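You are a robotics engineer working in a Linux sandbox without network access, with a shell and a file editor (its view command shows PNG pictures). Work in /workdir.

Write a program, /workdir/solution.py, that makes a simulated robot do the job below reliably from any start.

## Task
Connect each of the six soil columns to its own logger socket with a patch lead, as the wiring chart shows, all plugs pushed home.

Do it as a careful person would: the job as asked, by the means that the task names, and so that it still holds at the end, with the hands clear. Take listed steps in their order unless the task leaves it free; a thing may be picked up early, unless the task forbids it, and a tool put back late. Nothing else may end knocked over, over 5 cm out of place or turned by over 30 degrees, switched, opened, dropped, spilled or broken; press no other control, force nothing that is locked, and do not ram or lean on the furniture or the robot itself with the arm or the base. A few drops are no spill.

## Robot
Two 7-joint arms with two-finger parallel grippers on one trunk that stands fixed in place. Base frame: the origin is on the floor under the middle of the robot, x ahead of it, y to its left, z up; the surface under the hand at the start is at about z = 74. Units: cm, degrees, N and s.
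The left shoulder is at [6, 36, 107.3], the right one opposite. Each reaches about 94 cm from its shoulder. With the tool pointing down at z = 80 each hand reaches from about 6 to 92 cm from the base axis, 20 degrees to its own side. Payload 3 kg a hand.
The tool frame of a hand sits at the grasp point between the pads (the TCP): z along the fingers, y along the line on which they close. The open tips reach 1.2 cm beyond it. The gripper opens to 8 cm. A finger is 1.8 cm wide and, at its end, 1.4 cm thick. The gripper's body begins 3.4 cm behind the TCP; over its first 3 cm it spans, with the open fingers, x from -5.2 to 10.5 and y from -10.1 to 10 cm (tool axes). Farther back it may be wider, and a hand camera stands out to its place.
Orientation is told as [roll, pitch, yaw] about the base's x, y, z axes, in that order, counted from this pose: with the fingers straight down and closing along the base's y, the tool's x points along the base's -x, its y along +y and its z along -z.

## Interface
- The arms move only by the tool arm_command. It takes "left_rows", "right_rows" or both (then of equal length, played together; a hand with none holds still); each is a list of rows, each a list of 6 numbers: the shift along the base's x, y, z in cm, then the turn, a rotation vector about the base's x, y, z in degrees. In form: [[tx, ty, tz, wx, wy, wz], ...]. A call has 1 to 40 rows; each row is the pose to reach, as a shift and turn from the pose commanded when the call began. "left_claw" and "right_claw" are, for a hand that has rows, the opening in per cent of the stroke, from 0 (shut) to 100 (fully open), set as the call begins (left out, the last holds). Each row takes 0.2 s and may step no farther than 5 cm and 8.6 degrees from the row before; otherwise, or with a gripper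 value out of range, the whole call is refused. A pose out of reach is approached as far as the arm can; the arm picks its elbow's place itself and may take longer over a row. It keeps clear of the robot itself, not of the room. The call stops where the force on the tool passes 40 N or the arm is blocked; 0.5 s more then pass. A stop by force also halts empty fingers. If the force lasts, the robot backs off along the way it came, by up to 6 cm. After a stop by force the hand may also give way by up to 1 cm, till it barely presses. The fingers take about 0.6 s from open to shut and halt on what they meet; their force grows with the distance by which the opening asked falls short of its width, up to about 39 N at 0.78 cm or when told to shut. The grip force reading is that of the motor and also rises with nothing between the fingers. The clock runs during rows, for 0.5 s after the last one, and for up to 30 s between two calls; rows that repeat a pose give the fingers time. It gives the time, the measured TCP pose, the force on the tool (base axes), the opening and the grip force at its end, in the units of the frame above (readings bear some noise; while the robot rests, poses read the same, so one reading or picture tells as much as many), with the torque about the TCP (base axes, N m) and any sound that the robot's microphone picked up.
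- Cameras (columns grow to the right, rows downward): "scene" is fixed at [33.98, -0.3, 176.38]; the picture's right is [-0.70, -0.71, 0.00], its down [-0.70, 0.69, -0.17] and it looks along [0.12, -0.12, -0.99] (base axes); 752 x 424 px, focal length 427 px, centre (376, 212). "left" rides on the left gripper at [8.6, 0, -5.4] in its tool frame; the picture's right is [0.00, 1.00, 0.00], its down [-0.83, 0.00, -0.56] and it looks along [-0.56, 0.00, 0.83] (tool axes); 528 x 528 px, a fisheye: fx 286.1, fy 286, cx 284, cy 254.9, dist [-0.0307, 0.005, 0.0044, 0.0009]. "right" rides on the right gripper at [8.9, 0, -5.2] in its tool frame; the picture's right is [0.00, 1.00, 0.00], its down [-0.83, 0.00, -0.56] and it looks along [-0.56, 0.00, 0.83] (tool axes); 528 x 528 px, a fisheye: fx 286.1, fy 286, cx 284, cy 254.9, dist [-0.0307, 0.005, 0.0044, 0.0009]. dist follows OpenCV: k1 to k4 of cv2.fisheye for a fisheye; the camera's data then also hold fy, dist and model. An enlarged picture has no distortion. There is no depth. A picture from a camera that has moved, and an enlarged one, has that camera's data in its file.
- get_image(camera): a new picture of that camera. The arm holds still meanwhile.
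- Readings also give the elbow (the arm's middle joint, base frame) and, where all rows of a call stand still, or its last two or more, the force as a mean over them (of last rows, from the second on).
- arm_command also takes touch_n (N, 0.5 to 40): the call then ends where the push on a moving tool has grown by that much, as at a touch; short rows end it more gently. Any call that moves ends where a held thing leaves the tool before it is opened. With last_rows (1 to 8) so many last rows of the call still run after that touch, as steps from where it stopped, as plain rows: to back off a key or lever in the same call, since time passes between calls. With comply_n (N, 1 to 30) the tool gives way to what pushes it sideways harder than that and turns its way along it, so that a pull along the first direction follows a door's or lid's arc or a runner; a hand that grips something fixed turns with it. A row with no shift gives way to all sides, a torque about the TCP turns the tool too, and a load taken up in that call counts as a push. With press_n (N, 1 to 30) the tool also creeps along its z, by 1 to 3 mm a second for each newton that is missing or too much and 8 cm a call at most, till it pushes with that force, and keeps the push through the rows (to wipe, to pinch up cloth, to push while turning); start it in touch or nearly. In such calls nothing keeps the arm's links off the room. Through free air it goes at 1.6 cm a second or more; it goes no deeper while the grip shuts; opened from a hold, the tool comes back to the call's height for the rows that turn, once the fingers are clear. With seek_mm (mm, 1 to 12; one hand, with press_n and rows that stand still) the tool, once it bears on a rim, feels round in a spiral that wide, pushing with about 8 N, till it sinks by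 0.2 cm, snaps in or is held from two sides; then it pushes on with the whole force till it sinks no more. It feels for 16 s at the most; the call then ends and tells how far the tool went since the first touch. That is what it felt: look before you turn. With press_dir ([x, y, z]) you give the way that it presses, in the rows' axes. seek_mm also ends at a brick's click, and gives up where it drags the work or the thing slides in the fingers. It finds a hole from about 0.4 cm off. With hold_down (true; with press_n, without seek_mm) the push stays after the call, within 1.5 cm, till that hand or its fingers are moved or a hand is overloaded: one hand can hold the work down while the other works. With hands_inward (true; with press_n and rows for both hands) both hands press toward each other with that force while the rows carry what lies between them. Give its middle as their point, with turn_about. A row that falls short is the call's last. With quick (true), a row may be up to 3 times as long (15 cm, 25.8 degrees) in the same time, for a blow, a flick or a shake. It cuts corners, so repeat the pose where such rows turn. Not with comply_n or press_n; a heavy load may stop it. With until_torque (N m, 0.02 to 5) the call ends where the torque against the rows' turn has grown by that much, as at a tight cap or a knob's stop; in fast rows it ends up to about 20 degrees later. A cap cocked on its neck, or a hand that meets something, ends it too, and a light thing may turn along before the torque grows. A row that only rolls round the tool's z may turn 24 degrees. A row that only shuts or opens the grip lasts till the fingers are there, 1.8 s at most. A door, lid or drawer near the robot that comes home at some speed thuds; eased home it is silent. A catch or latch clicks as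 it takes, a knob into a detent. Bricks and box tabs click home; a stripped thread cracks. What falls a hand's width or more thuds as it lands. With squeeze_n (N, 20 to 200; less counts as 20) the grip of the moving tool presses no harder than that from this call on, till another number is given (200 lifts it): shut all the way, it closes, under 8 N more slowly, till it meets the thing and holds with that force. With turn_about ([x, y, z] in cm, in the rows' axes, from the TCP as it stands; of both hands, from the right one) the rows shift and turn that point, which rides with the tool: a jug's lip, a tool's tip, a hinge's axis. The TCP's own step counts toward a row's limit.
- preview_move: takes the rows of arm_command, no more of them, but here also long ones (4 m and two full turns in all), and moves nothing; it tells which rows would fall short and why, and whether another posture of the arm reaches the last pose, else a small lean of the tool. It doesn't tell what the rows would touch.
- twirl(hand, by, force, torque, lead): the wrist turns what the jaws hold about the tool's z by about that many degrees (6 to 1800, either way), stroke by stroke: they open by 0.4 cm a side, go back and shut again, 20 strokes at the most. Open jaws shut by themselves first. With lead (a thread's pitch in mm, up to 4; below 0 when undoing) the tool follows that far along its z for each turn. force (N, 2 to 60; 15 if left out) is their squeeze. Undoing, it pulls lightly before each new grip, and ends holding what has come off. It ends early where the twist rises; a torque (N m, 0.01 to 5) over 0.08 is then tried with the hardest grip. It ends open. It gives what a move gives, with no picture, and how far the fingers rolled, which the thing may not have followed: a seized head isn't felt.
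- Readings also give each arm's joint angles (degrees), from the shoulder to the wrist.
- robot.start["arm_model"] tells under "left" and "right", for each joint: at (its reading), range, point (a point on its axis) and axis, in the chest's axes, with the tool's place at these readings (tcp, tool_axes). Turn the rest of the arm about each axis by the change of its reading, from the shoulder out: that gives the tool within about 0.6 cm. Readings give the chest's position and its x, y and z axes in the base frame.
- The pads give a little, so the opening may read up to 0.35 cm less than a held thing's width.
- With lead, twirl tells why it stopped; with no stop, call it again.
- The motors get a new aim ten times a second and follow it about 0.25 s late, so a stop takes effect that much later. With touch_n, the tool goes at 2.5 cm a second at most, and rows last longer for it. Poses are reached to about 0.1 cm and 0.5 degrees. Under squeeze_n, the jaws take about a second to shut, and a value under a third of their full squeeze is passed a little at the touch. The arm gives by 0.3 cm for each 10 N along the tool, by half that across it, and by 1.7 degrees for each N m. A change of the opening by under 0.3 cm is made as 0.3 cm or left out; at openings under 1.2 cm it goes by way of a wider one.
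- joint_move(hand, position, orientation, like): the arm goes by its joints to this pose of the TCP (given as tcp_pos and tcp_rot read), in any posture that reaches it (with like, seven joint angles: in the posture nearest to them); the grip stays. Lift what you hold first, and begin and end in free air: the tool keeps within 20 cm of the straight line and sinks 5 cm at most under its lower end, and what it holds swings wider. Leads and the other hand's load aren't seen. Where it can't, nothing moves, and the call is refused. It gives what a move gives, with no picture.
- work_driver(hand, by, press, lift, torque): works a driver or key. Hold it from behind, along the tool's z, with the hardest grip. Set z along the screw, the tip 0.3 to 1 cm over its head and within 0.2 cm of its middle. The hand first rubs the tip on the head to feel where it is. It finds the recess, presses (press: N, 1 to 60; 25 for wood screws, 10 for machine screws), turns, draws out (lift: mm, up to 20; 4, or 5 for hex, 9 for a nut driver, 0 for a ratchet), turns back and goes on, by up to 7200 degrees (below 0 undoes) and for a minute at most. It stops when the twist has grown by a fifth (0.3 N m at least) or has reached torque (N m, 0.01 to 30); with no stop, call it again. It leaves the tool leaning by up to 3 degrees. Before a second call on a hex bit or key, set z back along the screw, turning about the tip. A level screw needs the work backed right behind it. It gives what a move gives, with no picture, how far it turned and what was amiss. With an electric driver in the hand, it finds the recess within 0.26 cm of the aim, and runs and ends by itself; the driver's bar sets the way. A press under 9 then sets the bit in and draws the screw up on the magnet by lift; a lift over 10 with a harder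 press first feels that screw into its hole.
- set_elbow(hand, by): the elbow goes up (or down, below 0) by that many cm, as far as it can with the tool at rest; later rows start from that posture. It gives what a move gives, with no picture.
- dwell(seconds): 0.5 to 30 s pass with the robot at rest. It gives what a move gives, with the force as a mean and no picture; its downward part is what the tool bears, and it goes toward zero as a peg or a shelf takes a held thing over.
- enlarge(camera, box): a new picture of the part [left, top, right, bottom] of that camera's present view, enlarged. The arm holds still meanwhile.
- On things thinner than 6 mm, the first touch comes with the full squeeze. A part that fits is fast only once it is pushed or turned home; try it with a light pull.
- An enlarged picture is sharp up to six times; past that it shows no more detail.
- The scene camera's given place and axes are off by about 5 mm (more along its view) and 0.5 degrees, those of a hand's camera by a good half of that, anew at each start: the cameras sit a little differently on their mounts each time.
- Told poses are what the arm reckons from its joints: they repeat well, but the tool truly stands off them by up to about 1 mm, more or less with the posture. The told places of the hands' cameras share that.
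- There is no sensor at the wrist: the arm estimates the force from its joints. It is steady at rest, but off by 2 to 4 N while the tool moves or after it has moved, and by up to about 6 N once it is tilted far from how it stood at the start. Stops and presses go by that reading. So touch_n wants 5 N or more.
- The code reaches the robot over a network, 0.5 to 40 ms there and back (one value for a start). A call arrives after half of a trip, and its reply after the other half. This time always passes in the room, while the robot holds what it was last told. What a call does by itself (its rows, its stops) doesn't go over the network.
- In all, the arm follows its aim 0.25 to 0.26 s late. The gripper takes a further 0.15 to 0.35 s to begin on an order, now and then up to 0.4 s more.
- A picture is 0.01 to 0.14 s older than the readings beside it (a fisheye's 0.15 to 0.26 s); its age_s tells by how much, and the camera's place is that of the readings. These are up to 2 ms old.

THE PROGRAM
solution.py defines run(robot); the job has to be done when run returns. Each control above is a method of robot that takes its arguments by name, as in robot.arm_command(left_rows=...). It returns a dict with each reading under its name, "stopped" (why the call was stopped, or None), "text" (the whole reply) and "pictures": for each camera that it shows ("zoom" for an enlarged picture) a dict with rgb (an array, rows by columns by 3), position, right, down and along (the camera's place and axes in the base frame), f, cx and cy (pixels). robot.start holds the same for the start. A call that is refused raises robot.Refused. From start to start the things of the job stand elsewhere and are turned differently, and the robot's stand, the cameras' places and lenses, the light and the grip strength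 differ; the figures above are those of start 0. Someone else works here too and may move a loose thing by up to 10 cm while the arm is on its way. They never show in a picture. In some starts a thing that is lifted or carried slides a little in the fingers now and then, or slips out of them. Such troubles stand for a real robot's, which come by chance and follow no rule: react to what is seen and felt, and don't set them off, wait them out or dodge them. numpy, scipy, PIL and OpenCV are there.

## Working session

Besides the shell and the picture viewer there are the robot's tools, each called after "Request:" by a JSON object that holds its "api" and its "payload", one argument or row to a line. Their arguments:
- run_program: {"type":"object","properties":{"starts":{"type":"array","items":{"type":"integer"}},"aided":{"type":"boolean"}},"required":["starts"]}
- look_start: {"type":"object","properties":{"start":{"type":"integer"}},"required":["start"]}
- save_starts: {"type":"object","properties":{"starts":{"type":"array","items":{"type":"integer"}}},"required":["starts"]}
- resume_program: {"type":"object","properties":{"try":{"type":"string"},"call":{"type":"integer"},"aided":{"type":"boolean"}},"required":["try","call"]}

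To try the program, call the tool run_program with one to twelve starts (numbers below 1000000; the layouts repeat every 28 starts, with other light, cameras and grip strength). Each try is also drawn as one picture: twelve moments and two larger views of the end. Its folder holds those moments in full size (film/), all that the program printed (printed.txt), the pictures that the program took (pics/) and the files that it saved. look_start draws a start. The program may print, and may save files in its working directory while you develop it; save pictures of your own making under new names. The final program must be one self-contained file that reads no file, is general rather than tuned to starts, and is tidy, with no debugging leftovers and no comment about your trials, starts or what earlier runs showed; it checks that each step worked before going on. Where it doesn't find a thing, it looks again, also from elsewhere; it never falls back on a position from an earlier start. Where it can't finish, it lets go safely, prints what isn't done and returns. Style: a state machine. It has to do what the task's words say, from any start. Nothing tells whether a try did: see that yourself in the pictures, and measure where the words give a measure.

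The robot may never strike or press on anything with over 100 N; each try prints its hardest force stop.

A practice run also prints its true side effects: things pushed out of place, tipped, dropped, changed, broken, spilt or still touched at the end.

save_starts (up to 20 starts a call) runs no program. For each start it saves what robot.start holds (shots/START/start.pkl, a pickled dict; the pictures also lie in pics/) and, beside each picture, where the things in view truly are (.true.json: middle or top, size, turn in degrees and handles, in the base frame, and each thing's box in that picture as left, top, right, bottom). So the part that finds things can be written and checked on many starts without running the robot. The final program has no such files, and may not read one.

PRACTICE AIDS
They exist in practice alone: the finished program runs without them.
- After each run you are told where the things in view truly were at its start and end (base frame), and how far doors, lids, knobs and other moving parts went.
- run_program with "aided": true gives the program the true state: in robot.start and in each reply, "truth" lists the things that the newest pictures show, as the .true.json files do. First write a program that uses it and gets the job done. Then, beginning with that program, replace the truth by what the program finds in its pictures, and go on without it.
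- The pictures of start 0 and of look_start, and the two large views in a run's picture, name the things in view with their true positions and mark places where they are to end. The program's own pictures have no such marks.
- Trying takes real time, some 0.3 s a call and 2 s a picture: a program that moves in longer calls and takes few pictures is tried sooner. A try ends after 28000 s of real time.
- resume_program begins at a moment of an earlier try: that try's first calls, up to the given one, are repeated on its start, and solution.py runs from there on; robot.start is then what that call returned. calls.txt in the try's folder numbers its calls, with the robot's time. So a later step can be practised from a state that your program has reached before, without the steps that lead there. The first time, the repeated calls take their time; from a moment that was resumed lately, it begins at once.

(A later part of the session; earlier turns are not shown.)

```bash
cd /workdir && cat src/b_rig.py src/c_map.py
```

```text
class Rig:
    """Where the logger and the columns stand."""

    def __init__(self, origin, yaw):
        self.origin, self.yaw = np.array(origin, float), yaw
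        self.axes = np.column_stack([heading(yaw), heading(yaw + 90.0), UP])
        self.inward, self.leftward = self.axes[:, 0], self.axes[:, 1]

    def point(self, u, v, w=0.0):
        return self.origin + self.axes @ [u, v, w]

    def local(self, points):
        return (points - self.origin) @ self.axes

    def socket(self, index):
        return self.point(0.0, SOCKET_V[index], SOCKET_W)

    def flat(self, point):
        """A point's place on the bench as the complex number u + iv."""
        return complex(*self.local(point)[:2])

    def seated_plug(self, index, short=0.0):
        return Plug(self.point(SEATED_U - short, SOCKET_V[index], SOCKET_W), self.yaw)

    def pose(self, u, v, w, yaw=0.0, tilt=0.0):
        return Pose(self.point(u, v, w), self.yaw + yaw, tilt)


def hand_hull():
    """Points on the outside of the hand (tool frame), fingers left out."""
    def block(xs, ys, zs):
        return np.stack(np.meshgrid(xs, ys, zs), axis=-1).reshape(-1, 3)

    across = np.linspace(-10.2, 10.2, 18)
    turns = np.radians(np.arange(0, 360, 20))
    return np.vstack([block([-2.0, 0.0, 2.0], across, [-3.4]),
                      block([-2.7, 2.7], across, [-6.0]),
                      block([-3.2, 3.2], across, [-9.5]),
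                      block([-5.2, -4.0], np.linspace(-2.2, 2.2, 5), [-4.55, -8.8]),
                      block([7.0, 8.8, 10.5], [-1.8, 0.0, 1.8], [-4.5, -8.0]),
                      np.column_stack([6.0 * np.cos(turns), 6.0 * np.sin(turns), np.full(len(turns), -11.0)])])


HAND_HULL = hand_hull()


def hand_clearance(rig, pose, plugged, gap=3.0):
    """Least distance between the hand at this pose and the rig with its plugged-in plugs."""
    fingers = [(x, y, z) for x in (-FINGER_HALF_WIDTH, FINGER_HALF_WIDTH)
               for thickness, z in ((FINGER_THICKNESS, FINGER_REACH), (2.6, -2.5))
               for y in np.linspace(-1.0, 1.0, 11) * (gap / 2 + thickness)]
    u, v, w = rig.local(pose.xyz + np.vstack([HAND_HULL, fingers]) @ tool_axes(pose.yaw, pose.tilt).T).T

    def to_block(front, middle, half_width, top):
        gaps = np.array([front - u, np.abs(v - middle) - half_width, w - top])
        return np.where(gaps.max(axis=0) > 0, np.linalg.norm(np.maximum(gaps, 0), axis=0), gaps.max(axis=0))

    distances = [to_block(0.0, 0.0, LOGGER_HALF_WIDTH, LOGGER_HEIGHT), to_block(0.0, 0.0, 39.0, 0.4)]
    for middle in SOCKET_V[COLUMN_SOCKETS]:
        distances.append(to_block(0.0, middle, 1.7, SOCKET_W + 1.7))
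        distances.append(np.maximum(np.hypot(u - COLUMN_U, v - middle) - COLUMN_RADIUS, w - COLUMN_HEIGHT))
    distances += [to_block(-3.5, SOCKET_V[index], 0.7, SOCKET_W + 0.6) for index in plugged]
    return float(np.min(distances))


def find_logger(views):
    """Rough place of the rig from the logger's green top, or None."""
    cell = 0.3
    points = grid(np.array([0.0, 0.0, BENCH_Z + LOGGER_HEIGHT]), heading(0), (30, 105), heading(90), (-60, 60), cell)
    green = np.zeros(points.shape[:2], np.float32)
    for view in views:
        hue, saturation, value = cv2.split(cv2.cvtColor(view.colours(points) / 255.0, cv2.COLOR_RGB2HSV))
        green += (hue > 135) & (hue < 195) & (saturation > 0.3) & (value > 0.12)
    offsets = grid(np.zeros(3), heading(0), (-18, 18), heading(90), (-18, 18), cell)
    best_area, best = 60.0, None
    for yaw in np.arange(-30.0, 30.1, 1.5):
        u, v = offsets @ heading(yaw), np.abs(offsets @ heading(yaw + 90.0))
        top = (u > 0) & (u < LOGGER_DEPTH) & (v < LOGGER_HALF_WIDTH)
        rim = (u > -1.5) & (u < LOGGER_DEPTH + 1.5) & (v < LOGGER_HALF_WIDTH + 1.5)
        area = cv2.filter2D(green, -1, (2.0 * top - rim).astype(np.float32)) * cell ** 2
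        index = np.unravel_index(np.argmax(area), area.shape)
        if area[index] > best_area:
            best_area, best = area[index], Rig([*points[index][:2], BENCH_Z], yaw)
    return best


def find_hole(view, rig, place, reach, ring=(0.36, 0.52)):
    """Pixel of a round dark hole in a plain face within reach of the given place, or None."""
    cell = 0.025
    span = (-reach - 0.6, reach + 0.6)
    points = grid(place, UP, span, rig.leftward, span, cell)
    grey = view.colours(points).mean(axis=2)
    if grey.min() <= 0.0:
        return None
    wide = cv2.GaussianBlur(grey, (0, 0), 0.36 / cell)
    dip = (1.0 - cv2.GaussianBlur(grey, (0, 0), 0.12 / cell) / wide) * (np.linalg.norm(points - place, axis=2) < reach)
    index = np.unravel_index(np.argmax(dip), dip.shape)
    radius = np.linalg.norm(points - points[index], axis=2)
    rim = cv2.GaussianBlur(grey, (0, 0), 0.04 / cell)[(radius > ring[0]) & (radius < ring[1])]
    if dip[index] < 0.12 or rim.std() > 0.09 * rim.mean():
        return None
    weights = np.maximum(0.88 * rim.mean() - grey, 0.0) * (radius < ring[0])
    return view.project(np.tensordot(weights, points, 2) / weights.sum())


def fit_rig(views, rough):
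    """Exact place of the rig from the socket holes in close views, or None."""
    dips = []
    for view in views:
        grey = view.rgb.mean(axis=2) + 1.0
        dips.append(np.clip(1.0 - cv2.GaussianBlur(grey, (0, 0), 1.5) / cv2.GaussianBlur(grey, (0, 0), 5.0), 0.0, 0.15))
    spans = np.arange(-2.0, 2.01, 0.1), np.arange(-4.5, 4.51, 0.1), [-0.3, 0.0, 0.3]
    shifts = np.stack(np.meshgrid(*spans), axis=-1).reshape(-1, 1, 3) @ rough.axes.T
    best_score, rig = -1.0, rough
    for yaw in rough.yaw + np.arange(-4.5, 4.51, 0.25):
        holes = np.array([Rig(rough.origin, yaw).socket(index) for index in range(12)])
        scores = sum(sample(dip, view.project(holes + shifts)).sum(axis=1) for view, dip in zip(views, dips))
        if scores.max() > best_score:
            best_score, rig = scores.max(), Rig(rough.origin + shifts[np.argmax(scores), 0], yaw)
    for reach in (0.7, 0.4):
        found = [(view, index, find_hole(view, rig, rig.socket(index), reach)) for view in views for index in range(12)
                 if np.linalg.norm(rig.socket(index) - view.position) < 33.0]
        found = [item for item in found if item[2] is not None]
        if len({index for _, index, _ in found}) < 8:
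            return None

        def misfit(params):
            return np.concatenate([view.project(Rig(params[:3], params[3]).socket(index)) - pixel
                                   for view, index, pixel in found])

        params = least_squares(misfit, np.r_[rig.origin, rig.yaw], loss="soft_l1").x
        rig = Rig(params[:3], params[3])
    return Rig([*params[:2], BENCH_Z], params[3]) if np.percentile(np.abs(misfit(params)), 80) < 3.5 else None


def bench_colour(view, rig):
    """The bench's colour in this picture; colours are judged relative to it."""
    colours = view.colours(grid(rig.origin, rig.inward, (-28, -2), rig.leftward, (-36, 36), 0.5)).reshape(-1, 3)
    return np.median(colours[colours.min(axis=1) > 25.0], axis=0)


def read_swatches(view, rig):
    """Colours of the row of six swatches on the chart, socket 1 first."""
    slope = np.sin(np.radians(CHART_LEAN)) * rig.inward + np.cos(np.radians(CHART_LEAN)) * UP
    pitch, half_width, half_height = 32, 4, 6
    best_score, best = -1.0, None
    for scale in np.arange(0.8, 1.25, 0.015):
        image = view.colours(grid(rig.point(SWATCH_U, 0.0, SWATCH_W), slope, (-10, 10), -rig.leftward, (-40, 40),
                                  scale * SWATCH_PITCH / pitch))
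        logs = np.log(image + 10.0)
        size = (2 * half_width + 1, 2 * half_height + 1)
        inside = cv2.blur(logs, size)
        uneven = np.sqrt(np.maximum(cv2.blur(logs ** 2, size) - inside ** 2, 0.0).sum(axis=2))
        beside, below = cv2.blur(logs, (3, size[1])), cv2.blur(logs, (size[0], 2))
        card = [np.roll(beside, 11, 1), np.roll(beside, -11, 1), np.roll(below, 12, 0), np.roll(below, -12, 0)]
        contrast = np.min([np.linalg.norm(inside - side, axis=2) for side in card], axis=0)
        boxed = np.clip(contrast - uneven - np.linalg.norm(card[0] - card[1], axis=2), 0.0, 0.3)
        boxed = np.sqrt(cv2.blur(boxed, (3, 3)).clip(0.0))
        for rise in np.arange(-4.0, 4.1, 0.5):
            steps = np.round(np.outer(np.arange(6) - 2.5, [rise, pitch])).astype(int)
            score = sum(np.roll(boxed, tuple(-step), (0, 1)) for step in steps)
            if score.max() > best_score:
                rows, columns = ((np.unravel_index(np.argmax(score), score.shape) + steps) % score.shape).T
                best_score, best = score.max(), cv2.blur(image, (5, 7))[rows, columns]
    return best / bench_colour(view, rig)


def soil_colour(view, rig, index):
    top = grid(rig.point(COLUMN_U, SOCKET_V[index], SOIL_HEIGHT), rig.inward, (-1.2, 1.2), rig.leftward, (-1.2, 1.2), 0.2)
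    return np.median(view.colours(top), axis=(0, 1)) / bench_colour(view, rig)


def match_soils(soils, swatches):
    """The swatch for each soil, the worst colour misfit and the margin over the next best pairing."""
    def features(colours):
        logs = np.log(np.asarray(colours) + 0.03)
        logs -= logs.mean(axis=0)
        return logs - 0.6 * logs.mean(axis=1, keepdims=True)

    cost = np.sum((features(soils)[:, None] - features(swatches)[None]) ** 2, axis=2)
    order = linear_sum_assignment(cost)[1]
    margin = min(cost[a, order[b]] + cost[b, order[a]] - cost[a, order[a]] - cost[b, order[b]]
                 for a in range(6) for b in range(a))
    return tuple(map(int, order)), float(cost[range(6), order].max()), float(margin)


def lead_masks(relative, blur):
    """For each lead, the pixels of its colour in an image given relative to the bench's colour.

    Tints between the bench's beige and plain grey count as no colour; glare and blur only add those.
    A blurred edge, up to blur pixels wide, is cut at half its height.
    """
    hue, saturation, value = cv2.split(cv2.cvtColor(relative.astype(np.float32), cv2.COLOR_RGB2HSV))
    tint = saturation * np.exp(1j * np.radians(hue))
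    vividness = np.abs(tint - GREY_TINT * np.clip((tint / GREY_TINT).real, -0.3, 1.3))
    gaps = np.abs(wrap(np.angle(tint - GREY_TINT / 2, deg=True)[..., None] - np.array(list(LEAD_HUES.values()))))
    chroma = (vividness * value).astype(np.float32)
    least = np.maximum(0.05, 0.45 * cv2.dilate(chroma, np.ones((2 * blur + 1,) * 2)))
    coloured = (vividness > 0.13) & (chroma > least) & (gaps.min(axis=-1) < 35.0)
    return {colour: coloured & (gaps.argmin(axis=-1) == k) for k, colour in enumerate(LEAD_HUES)}


def snagged_finger(hand, held=None):
    """The side, along the tool's y, of a finger that has a cable on the ledge over its pad; or 0."""
    view = hand.look()
    relative = cv2.GaussianBlur(view.rgb, (0, 0), 1.0) / hand.white
    for side in (-1, 1):
        ledge = grid(hand.xyz + hand.axes @ [0.0, side * hand.gap / 2, -0.6], hand.axes[:, 0], (-0.6, 0.6),
                     side * hand.axes[:, 1], (0.15, 1.3), 0.05)
        masks = lead_masks(sample(relative, view.project(ledge)), 0)
        if any(mask.mean() > 0.12 for colour, mask in masks.items() if colour != held):
            return side
    return 0


class BenchMap:
    """A picture laid flat on the bench in front of the rig, sorted into leads and bare bench."""

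    def __init__(self, view, rig, white, u_span, v_span, cell, height=BODY_HALF_WIDTH):
        self.view, self.rig, self.cell = view, rig, cell
        self.corner = np.array([u_span[0], v_span[0]])
        self.points = grid(rig.point(0, 0, height), rig.inward, u_span, rig.leftward, v_span, cell)
        relative = cv2.GaussianBlur(view.colours(self.points), (0, 0), 0.04 / cell) / white
        value = relative.max(axis=2)
        self.seen = ndimage.binary_erosion(value > 0.02, iterations=2, border_value=1)
        small = cv2.resize(value, None, fx=cell / 0.4, fy=cell / 0.4, interpolation=cv2.INTER_AREA)
        level = cv2.resize(ndimage.median_filter(small, 13), value.shape[::-1])
        wide = cv2.getStructuringElement(cv2.MORPH_ELLIPSE, (int(2.8 / cell),) * 2)
        self.leads = {colour: mask & self.seen & (cv2.dilate(cv2.erode(mask.astype(np.uint8), wide), wide, iterations=2) == 0)
                      for colour, mask in lead_masks(relative, round(0.3 / cell)).items()}
        self.coloured = np.any(list(self.leads.values()), axis=0)
        self.dark = self.seen & (value < 0.4 * level) & (value - relative.min(axis=2) < 0.12)
        self.coloured &= ~self.dark
        self.bodies = ndimage.binary_opening(self.coloured, np.ones((round(0.8 / cell),) * 2))

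    def in_line(self, points, z):
        """The places at this height that show where these points do."""
        camera = self.view.position
        return camera + (z - camera[2]) / (points[..., 2:] - camera[2]) * (points - camera)

    def cell_of(self, points):
        """Map positions (column, row) at which the camera shows these points."""
        return ((self.rig.local(self.in_line(points, self.points[0, 0, 2]))[..., :2] - self.corner) / self.cell)[..., ::-1]

    def stamp(self, image, points, value, origin=0.0):
        """Fill the outline of a convex thing as it shows in the map."""
        corners = np.round((self.cell_of(points) - origin) * 16).astype(np.int32)
        cv2.fillConvexPoly(image, cv2.convexHull(corners), value, shift=4)

    def plugs(self, colour, least_score=0.33, pitches=(0.0,)):
        """The plugs of this colour that lie in the map, best match first."""
        own = self.leads[colour] & ~self.dark
        depth = ndimage.distance_transform_edt(cv2.morphologyEx(own.astype(np.uint8), cv2.MORPH_CLOSE, np.ones((3, 3))))
        hidden = ndimage.binary_dilation(self.others(colour), iterations=round(0.15 / self.cell)) & ~own
        found = []
        for _ in range(8):
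            index = np.unravel_index(np.argmax(depth), depth.shape)
            if depth[index] * self.cell < 0.33:
                break
            depth[np.linalg.norm(self.points - self.points[index], axis=2) < 1.6] = 0.0
            found.append(self.match_plug(own, hidden, index, pitches))
        best = []
        for plug in sorted(found, key=lambda plug: -plug.score):
            if plug.score > least_score and all(np.linalg.norm(plug.xyz - other.xyz) > 1.1 for other in best):
                best.append(plug)
        return best

    def match_plug(self, own, hidden, index, pitches):
        """The best fit of a plug's body and dark boot near a cell. Other leads may hide parts of it, and
        a cable that is held up may tip it onto its nose."""
        half, slack = int(2.9 / self.cell), int(1.3 / self.cell)
        size = half + slack
        layers = [np.where(own, 1.0, np.where(hidden, 0.5, -1.0)),
                  np.where(self.dark, 1.0, np.where(hidden, 0.4, -0.5)),
                  own * 1.0]
        layers = [np.pad(layer, size)[index[0]:index[0] + 2 * size + 1, index[1]:index[1] + 2 * size + 1]
                  .astype(np.float32) for layer in layers]
        middle, origin = self.points[index], np.array(index[::-1]) - half

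        def trial(yaw, pitch):
            slope = abs(np.sin(np.radians(pitch)))
            z = middle[2] + max(BODY_HALF_LENGTH * slope, (BODY_HALF_LENGTH + PIN_LENGTH) * slope - 0.45)
            centre, axis = self.in_line(middle, z), direction(yaw, pitch)
            body, boot, core, halo = np.zeros((4, 2 * half + 1, 2 * half + 1), np.float32)
            self.stamp(halo, box_corners(centre, axis, (-1.7, 1.8), 1.05, 0.6), 1.0, origin)
            self.stamp(body, box_corners(centre, axis, (-1.25, 1.25), 0.58 - self.cell / 2, 0.58 - self.cell), 1.0, origin)
            self.stamp(boot, boot_outline(centre, axis), 1.0, origin)
            self.stamp(core, box_corners(centre, axis, (-2.1, -1.35), 0.22, 0.22), 1.0, origin)
            if (centre - self.view.position) @ axis < BODY_HALF_LENGTH:
                boot, core = core, core * (1 - body)
            body, halo = body * (1 - boot), halo * (1 - body) * (1 - boot)
            scores = sum(weight * cv2.matchTemplate(layer, kernel, cv2.TM_CCORR) / max(kernel.sum(), 1.0)
                         for weight, layer, kernel in zip((0.75, 0.25, -0.5), layers, (body, core, halo)))
            row, column = np.unravel_index(np.argmax(scores), scores.shape)
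            shift = ((row - slack) * self.rig.inward + (column - slack) * self.rig.leftward) * self.cell
            return Plug(self.in_line(middle + shift, z), wrap(yaw), float(scores[row, column]) - 0.003 * abs(pitch), pitch)

        def best_of(yaws, pitches):
            return max((trial(yaw, pitch) for yaw, pitch in product(yaws, pitches)), key=lambda plug: plug.score)

        best = best_of(np.arange(0.0, 360.0, 10.0), pitches[::2])
        best = best_of(best.yaw + np.arange(-8.0, 8.1, 4.0), pitches)
        return best_of(best.yaw + np.arange(-3.0, 3.1, 1.0), [best.pitch])

    def patch(self, middle, yaw, along, half_width, half_height=0.0):
        """The cells in which a box shows."""
        image = np.zeros(self.seen.shape, np.uint8)
        self.stamp(image, box_corners(middle, heading(yaw), along, half_width, half_height), 1)
        return image > 0

    def area(self, mask):
        return np.count_nonzero(mask) * self.cell ** 2

    def middle(self, colour):
        return np.median(self.points[self.leads[colour]], axis=0)

    def others(self, colour):
        """The cells that show other leads, less thin fringes of mixed colour."""
        kernel = np.ones((round(0.25 / self.cell),) * 2)
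        return ndimage.binary_opening(self.coloured & ~self.leads[colour], kernel)

    def clearance(self, mask, places):
        """Distance from places (u + iv) to the nearest cell of a mask or the end of the map."""
        distances = ndimage.distance_transform_edt(np.pad(self.seen & ~mask, 1)) * self.cell
        cells = (places - complex(*self.corner)) / self.cell
        return ndimage.map_coordinates(distances, [cells.real + 1.0, cells.imag + 1.0], order=1)

    def trace(self, colour, plug):
        """Follow a lead's cable from one of its plugs, also under other leads, as far as it shows.

        Each spot gives the heading back toward the plug and the length from the plug's middle.
        """
        own = self.leads[colour] & ~self.dark
        depth = ndimage.distance_transform_edt(own) * self.cell
        support = np.where(own, np.minimum(1.3 + 3.0 * depth, 1.9), 0.8 * (self.coloured | self.dark)).astype(np.float32)
        first, step, turns = BODY_HALF_LENGTH + BOOT_LENGTH, 0.6, np.radians(np.arange(-21.0, 21.1, 7.0))
        column, row = self.cell_of(plug.xyz - first * heading(plug.yaw))
        ways = -np.exp(1j * np.radians(plug.yaw - self.rig.yaw + np.repeat([-15.0, 0.0, 15.0], 5)))
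        paths = (row + 1j * column + 1j * ways * np.tile(np.linspace(-0.4, 0.4, 5), 3) / self.cell)[:, None]
        scores, best_score, best = np.zeros(len(ways)), 1.0, None
        for _ in range(round((LEAD_LENGTH - 2.0 * first) / step)):
            ways = np.outer(ways, np.exp(1j * turns))
            ends = paths[:, -1:] + ways * step / self.cell
            fresh = np.all(np.abs(ends[..., None] - paths[:, None, :-3]) > 0.38 / self.cell, axis=2)
            gains = sample(support, np.stack([ends.imag, ends.real], axis=-1))
            scores = scores[:, None] + np.where(fresh, gains, np.minimum(gains, 0.6)) - 0.9 - 2.5 * turns ** 2
            ways, ends, scores = ways.ravel(), ends.ravel(), scores.ravel()
            order = np.argsort(-scores)
            states = np.round(ends * self.cell / 0.15) + 1e4 * np.round(np.angle(ways) / 0.15)
            keep = order[np.sort(np.unique(states[order], return_index=True)[1])[:300]]
            paths, ways, scores = np.column_stack([paths[keep // len(turns)], ends[keep]]), ways[keep], scores[keep]
            if scores[0] > best_score:
                best_score, best = scores[0], paths[0]
        if best is None:
            return []
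        points = self.points[0, 0] + self.cell * (np.outer(best.real, self.rig.inward) + np.outer(best.imag, self.rig.leftward))
        tangents = ndimage.gaussian_filter1d(points, 1.0, axis=0, order=1, mode="nearest")
        return [Spot(point, bearing(-tangent), first + step * k) for k, (point, tangent) in enumerate(zip(points, tangents))]

    def course(self, colour, plugs, length, thickness=1):
        """The cells along which a lead runs for that length from these plugs."""
        image = np.zeros(self.seen.shape, np.uint8)
        for plug in plugs:
            line = [plug.xyz] + [spot.xyz for spot in self.trace(colour, plug) if spot.length < length]
            cv2.polylines(image, [np.round(self.cell_of(np.array(line))).astype(np.int32)], False, 1, thickness)
        return image > 0

    def crossings(self, colour, plugs):
        """For each lead, the places (rig frame) where it lies over the legs that run from these plugs."""
        legs = self.course(colour, plugs, LEAD_LENGTH / 2)
        return {other: self.rig.local(self.points[mask & legs]) for other, mask in self.leads.items()}

    def clutter(self, colour, spots):
        """For each spot of a cable, the offsets of the nearby cells that show anything but this stretch of it."""
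        shown = self.coloured | self.dark
        things, foreign = self.points[shown], self.others(colour)[shown]
        tree, line = cKDTree(things), np.array([spot.xyz for spot in spots])
        for k, spot in enumerate(spots):
            near = tree.query_ball_point(spot.xyz, 3.4)
            distances = np.linalg.norm(things[near][:, None] - line, axis=2)
            aside = np.abs(np.arange(len(line)) - k)
            other_strand = np.any((distances < 0.4) & (aside > 12), axis=1)
            yield things[near][foreign[near] | other_strand | (distances[:, aside < 5].min(axis=1) > 0.55)] - spot.xyz


def cross_axes(axis):
    """The level and the upward direction at right angles to an axis."""
    side = np.cross(UP, axis) / np.linalg.norm(axis[:2])
    return side, np.cross(axis, side)


def box_corners(middle, axis, along, half_width, half_height):
    side, top = cross_axes(axis)
    return np.array([middle + a * axis + b * side + c * top
                     for c in (-half_height, half_height) for a in along for b in (-half_width, half_width)])


def ring(middle, axis, radius):
    side, top = cross_axes(axis)
    turns = np.radians(np.arange(0, 360, 30))[:, None]
    return middle + radius * (np.cos(turns) * side + np.sin(turns) * top)


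def boot_outline(middle, axis):
    return np.vstack([ring(middle - BODY_HALF_LENGTH * axis, axis, 0.42),
                      ring(middle - (BODY_HALF_LENGTH + BOOT_LENGTH) * axis, axis, 0.28)])


def fit_plug(view, white, colour, middle, yaw):
    """Shift along, rise and pitch of a plug seen from behind, against its expected middle, and the match."""
    relative = cv2.GaussianBlur(cv2.resize(view.rgb, None, fx=0.5, fy=0.5, interpolation=cv2.INTER_AREA), (0, 0), 1.0) / white
    own, brightness, side = lead_masks(relative, 0)[colour], relative.max(axis=2), heading(yaw + 90.0)
    slack = np.array([0.8, 0.9, 30.0])
    bounds = np.sort(view.project(middle + np.outer([-1.3, -0.9, -0.6, 0.6, 0.9, 1.3], side))[:, 0] / 2).astype(int).clip(0)
    left, _, within, _, right = (own[:, first:last].sum(axis=1, keepdims=True) for first, last in zip(bounds, bounds[1:]))
    edged = (within >= 3) & (left + right < 3)  # glare whitens the top face but not its edges
    edged[:max(int(view.project(middle - BODY_HALF_LENGTH * heading(yaw) - 0.1 * UP)[1] / 2), 0)] = False
    on_top = np.where(edged | own, 0.7, -0.7)
    on_body = np.where(own, 1.0, np.where(brightness < 0.2, 0.0, -1.0))
    on_boot = np.where(~own & (brightness < 0.45), 2.0, -2.0)

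    def match(params):
        centre, axis = middle + params[0] * heading(yaw) + params[1] * UP, direction(yaw, params[2])
        body = box_corners(centre, axis, (-1.25, 1.25), 0.57, 0.57)
        tail = centre - (BODY_HALF_LENGTH + BOOT_LENGTH) * axis
        cable = np.vstack([ring(tail, axis, 0.2), ring(tail - 2.0 * axis, axis, 0.2)])
        parts = ((body[4:], on_top), (body[[0, 1, 4, 5]], on_body), (boot_outline(centre, axis), on_boot), (cable, 0.3 * on_body))
        drawn = np.zeros(own.shape, np.uint8)
        for label, (points, _) in enumerate(parts, 1):
            corners = np.round((view.project(points) - 0.5) * 8).astype(np.int32)
            cv2.fillConvexPoly(drawn, cv2.convexHull(corners), label, shift=4)
        return sum(gain[drawn == label].sum() for label, (_, gain) in enumerate(parts, 1)), np.count_nonzero(drawn) + 1.0

    def merit(params):
        return match(params)[0] / nominal_area - 0.03 * np.sum((params / slack) ** 2)

    nominal_area = match(np.zeros(3))[1]
    trials = np.stack(np.meshgrid([0.0], np.linspace(-1, 1, 13), np.linspace(-1, 1, 11)), axis=-1).reshape(-1, 3) * slack
    best = max(trials, key=merit)
    for size in (0.25, 0.1):
        best = minimize(lambda params: -merit(params), best, method="Nelder-Mead",
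                        options={"initial_simplex": best + np.vstack([np.zeros(3), np.diag(slack) * size]), "maxfev": 120}).x
    gain, area = match(best)
    return best, gain / area
```

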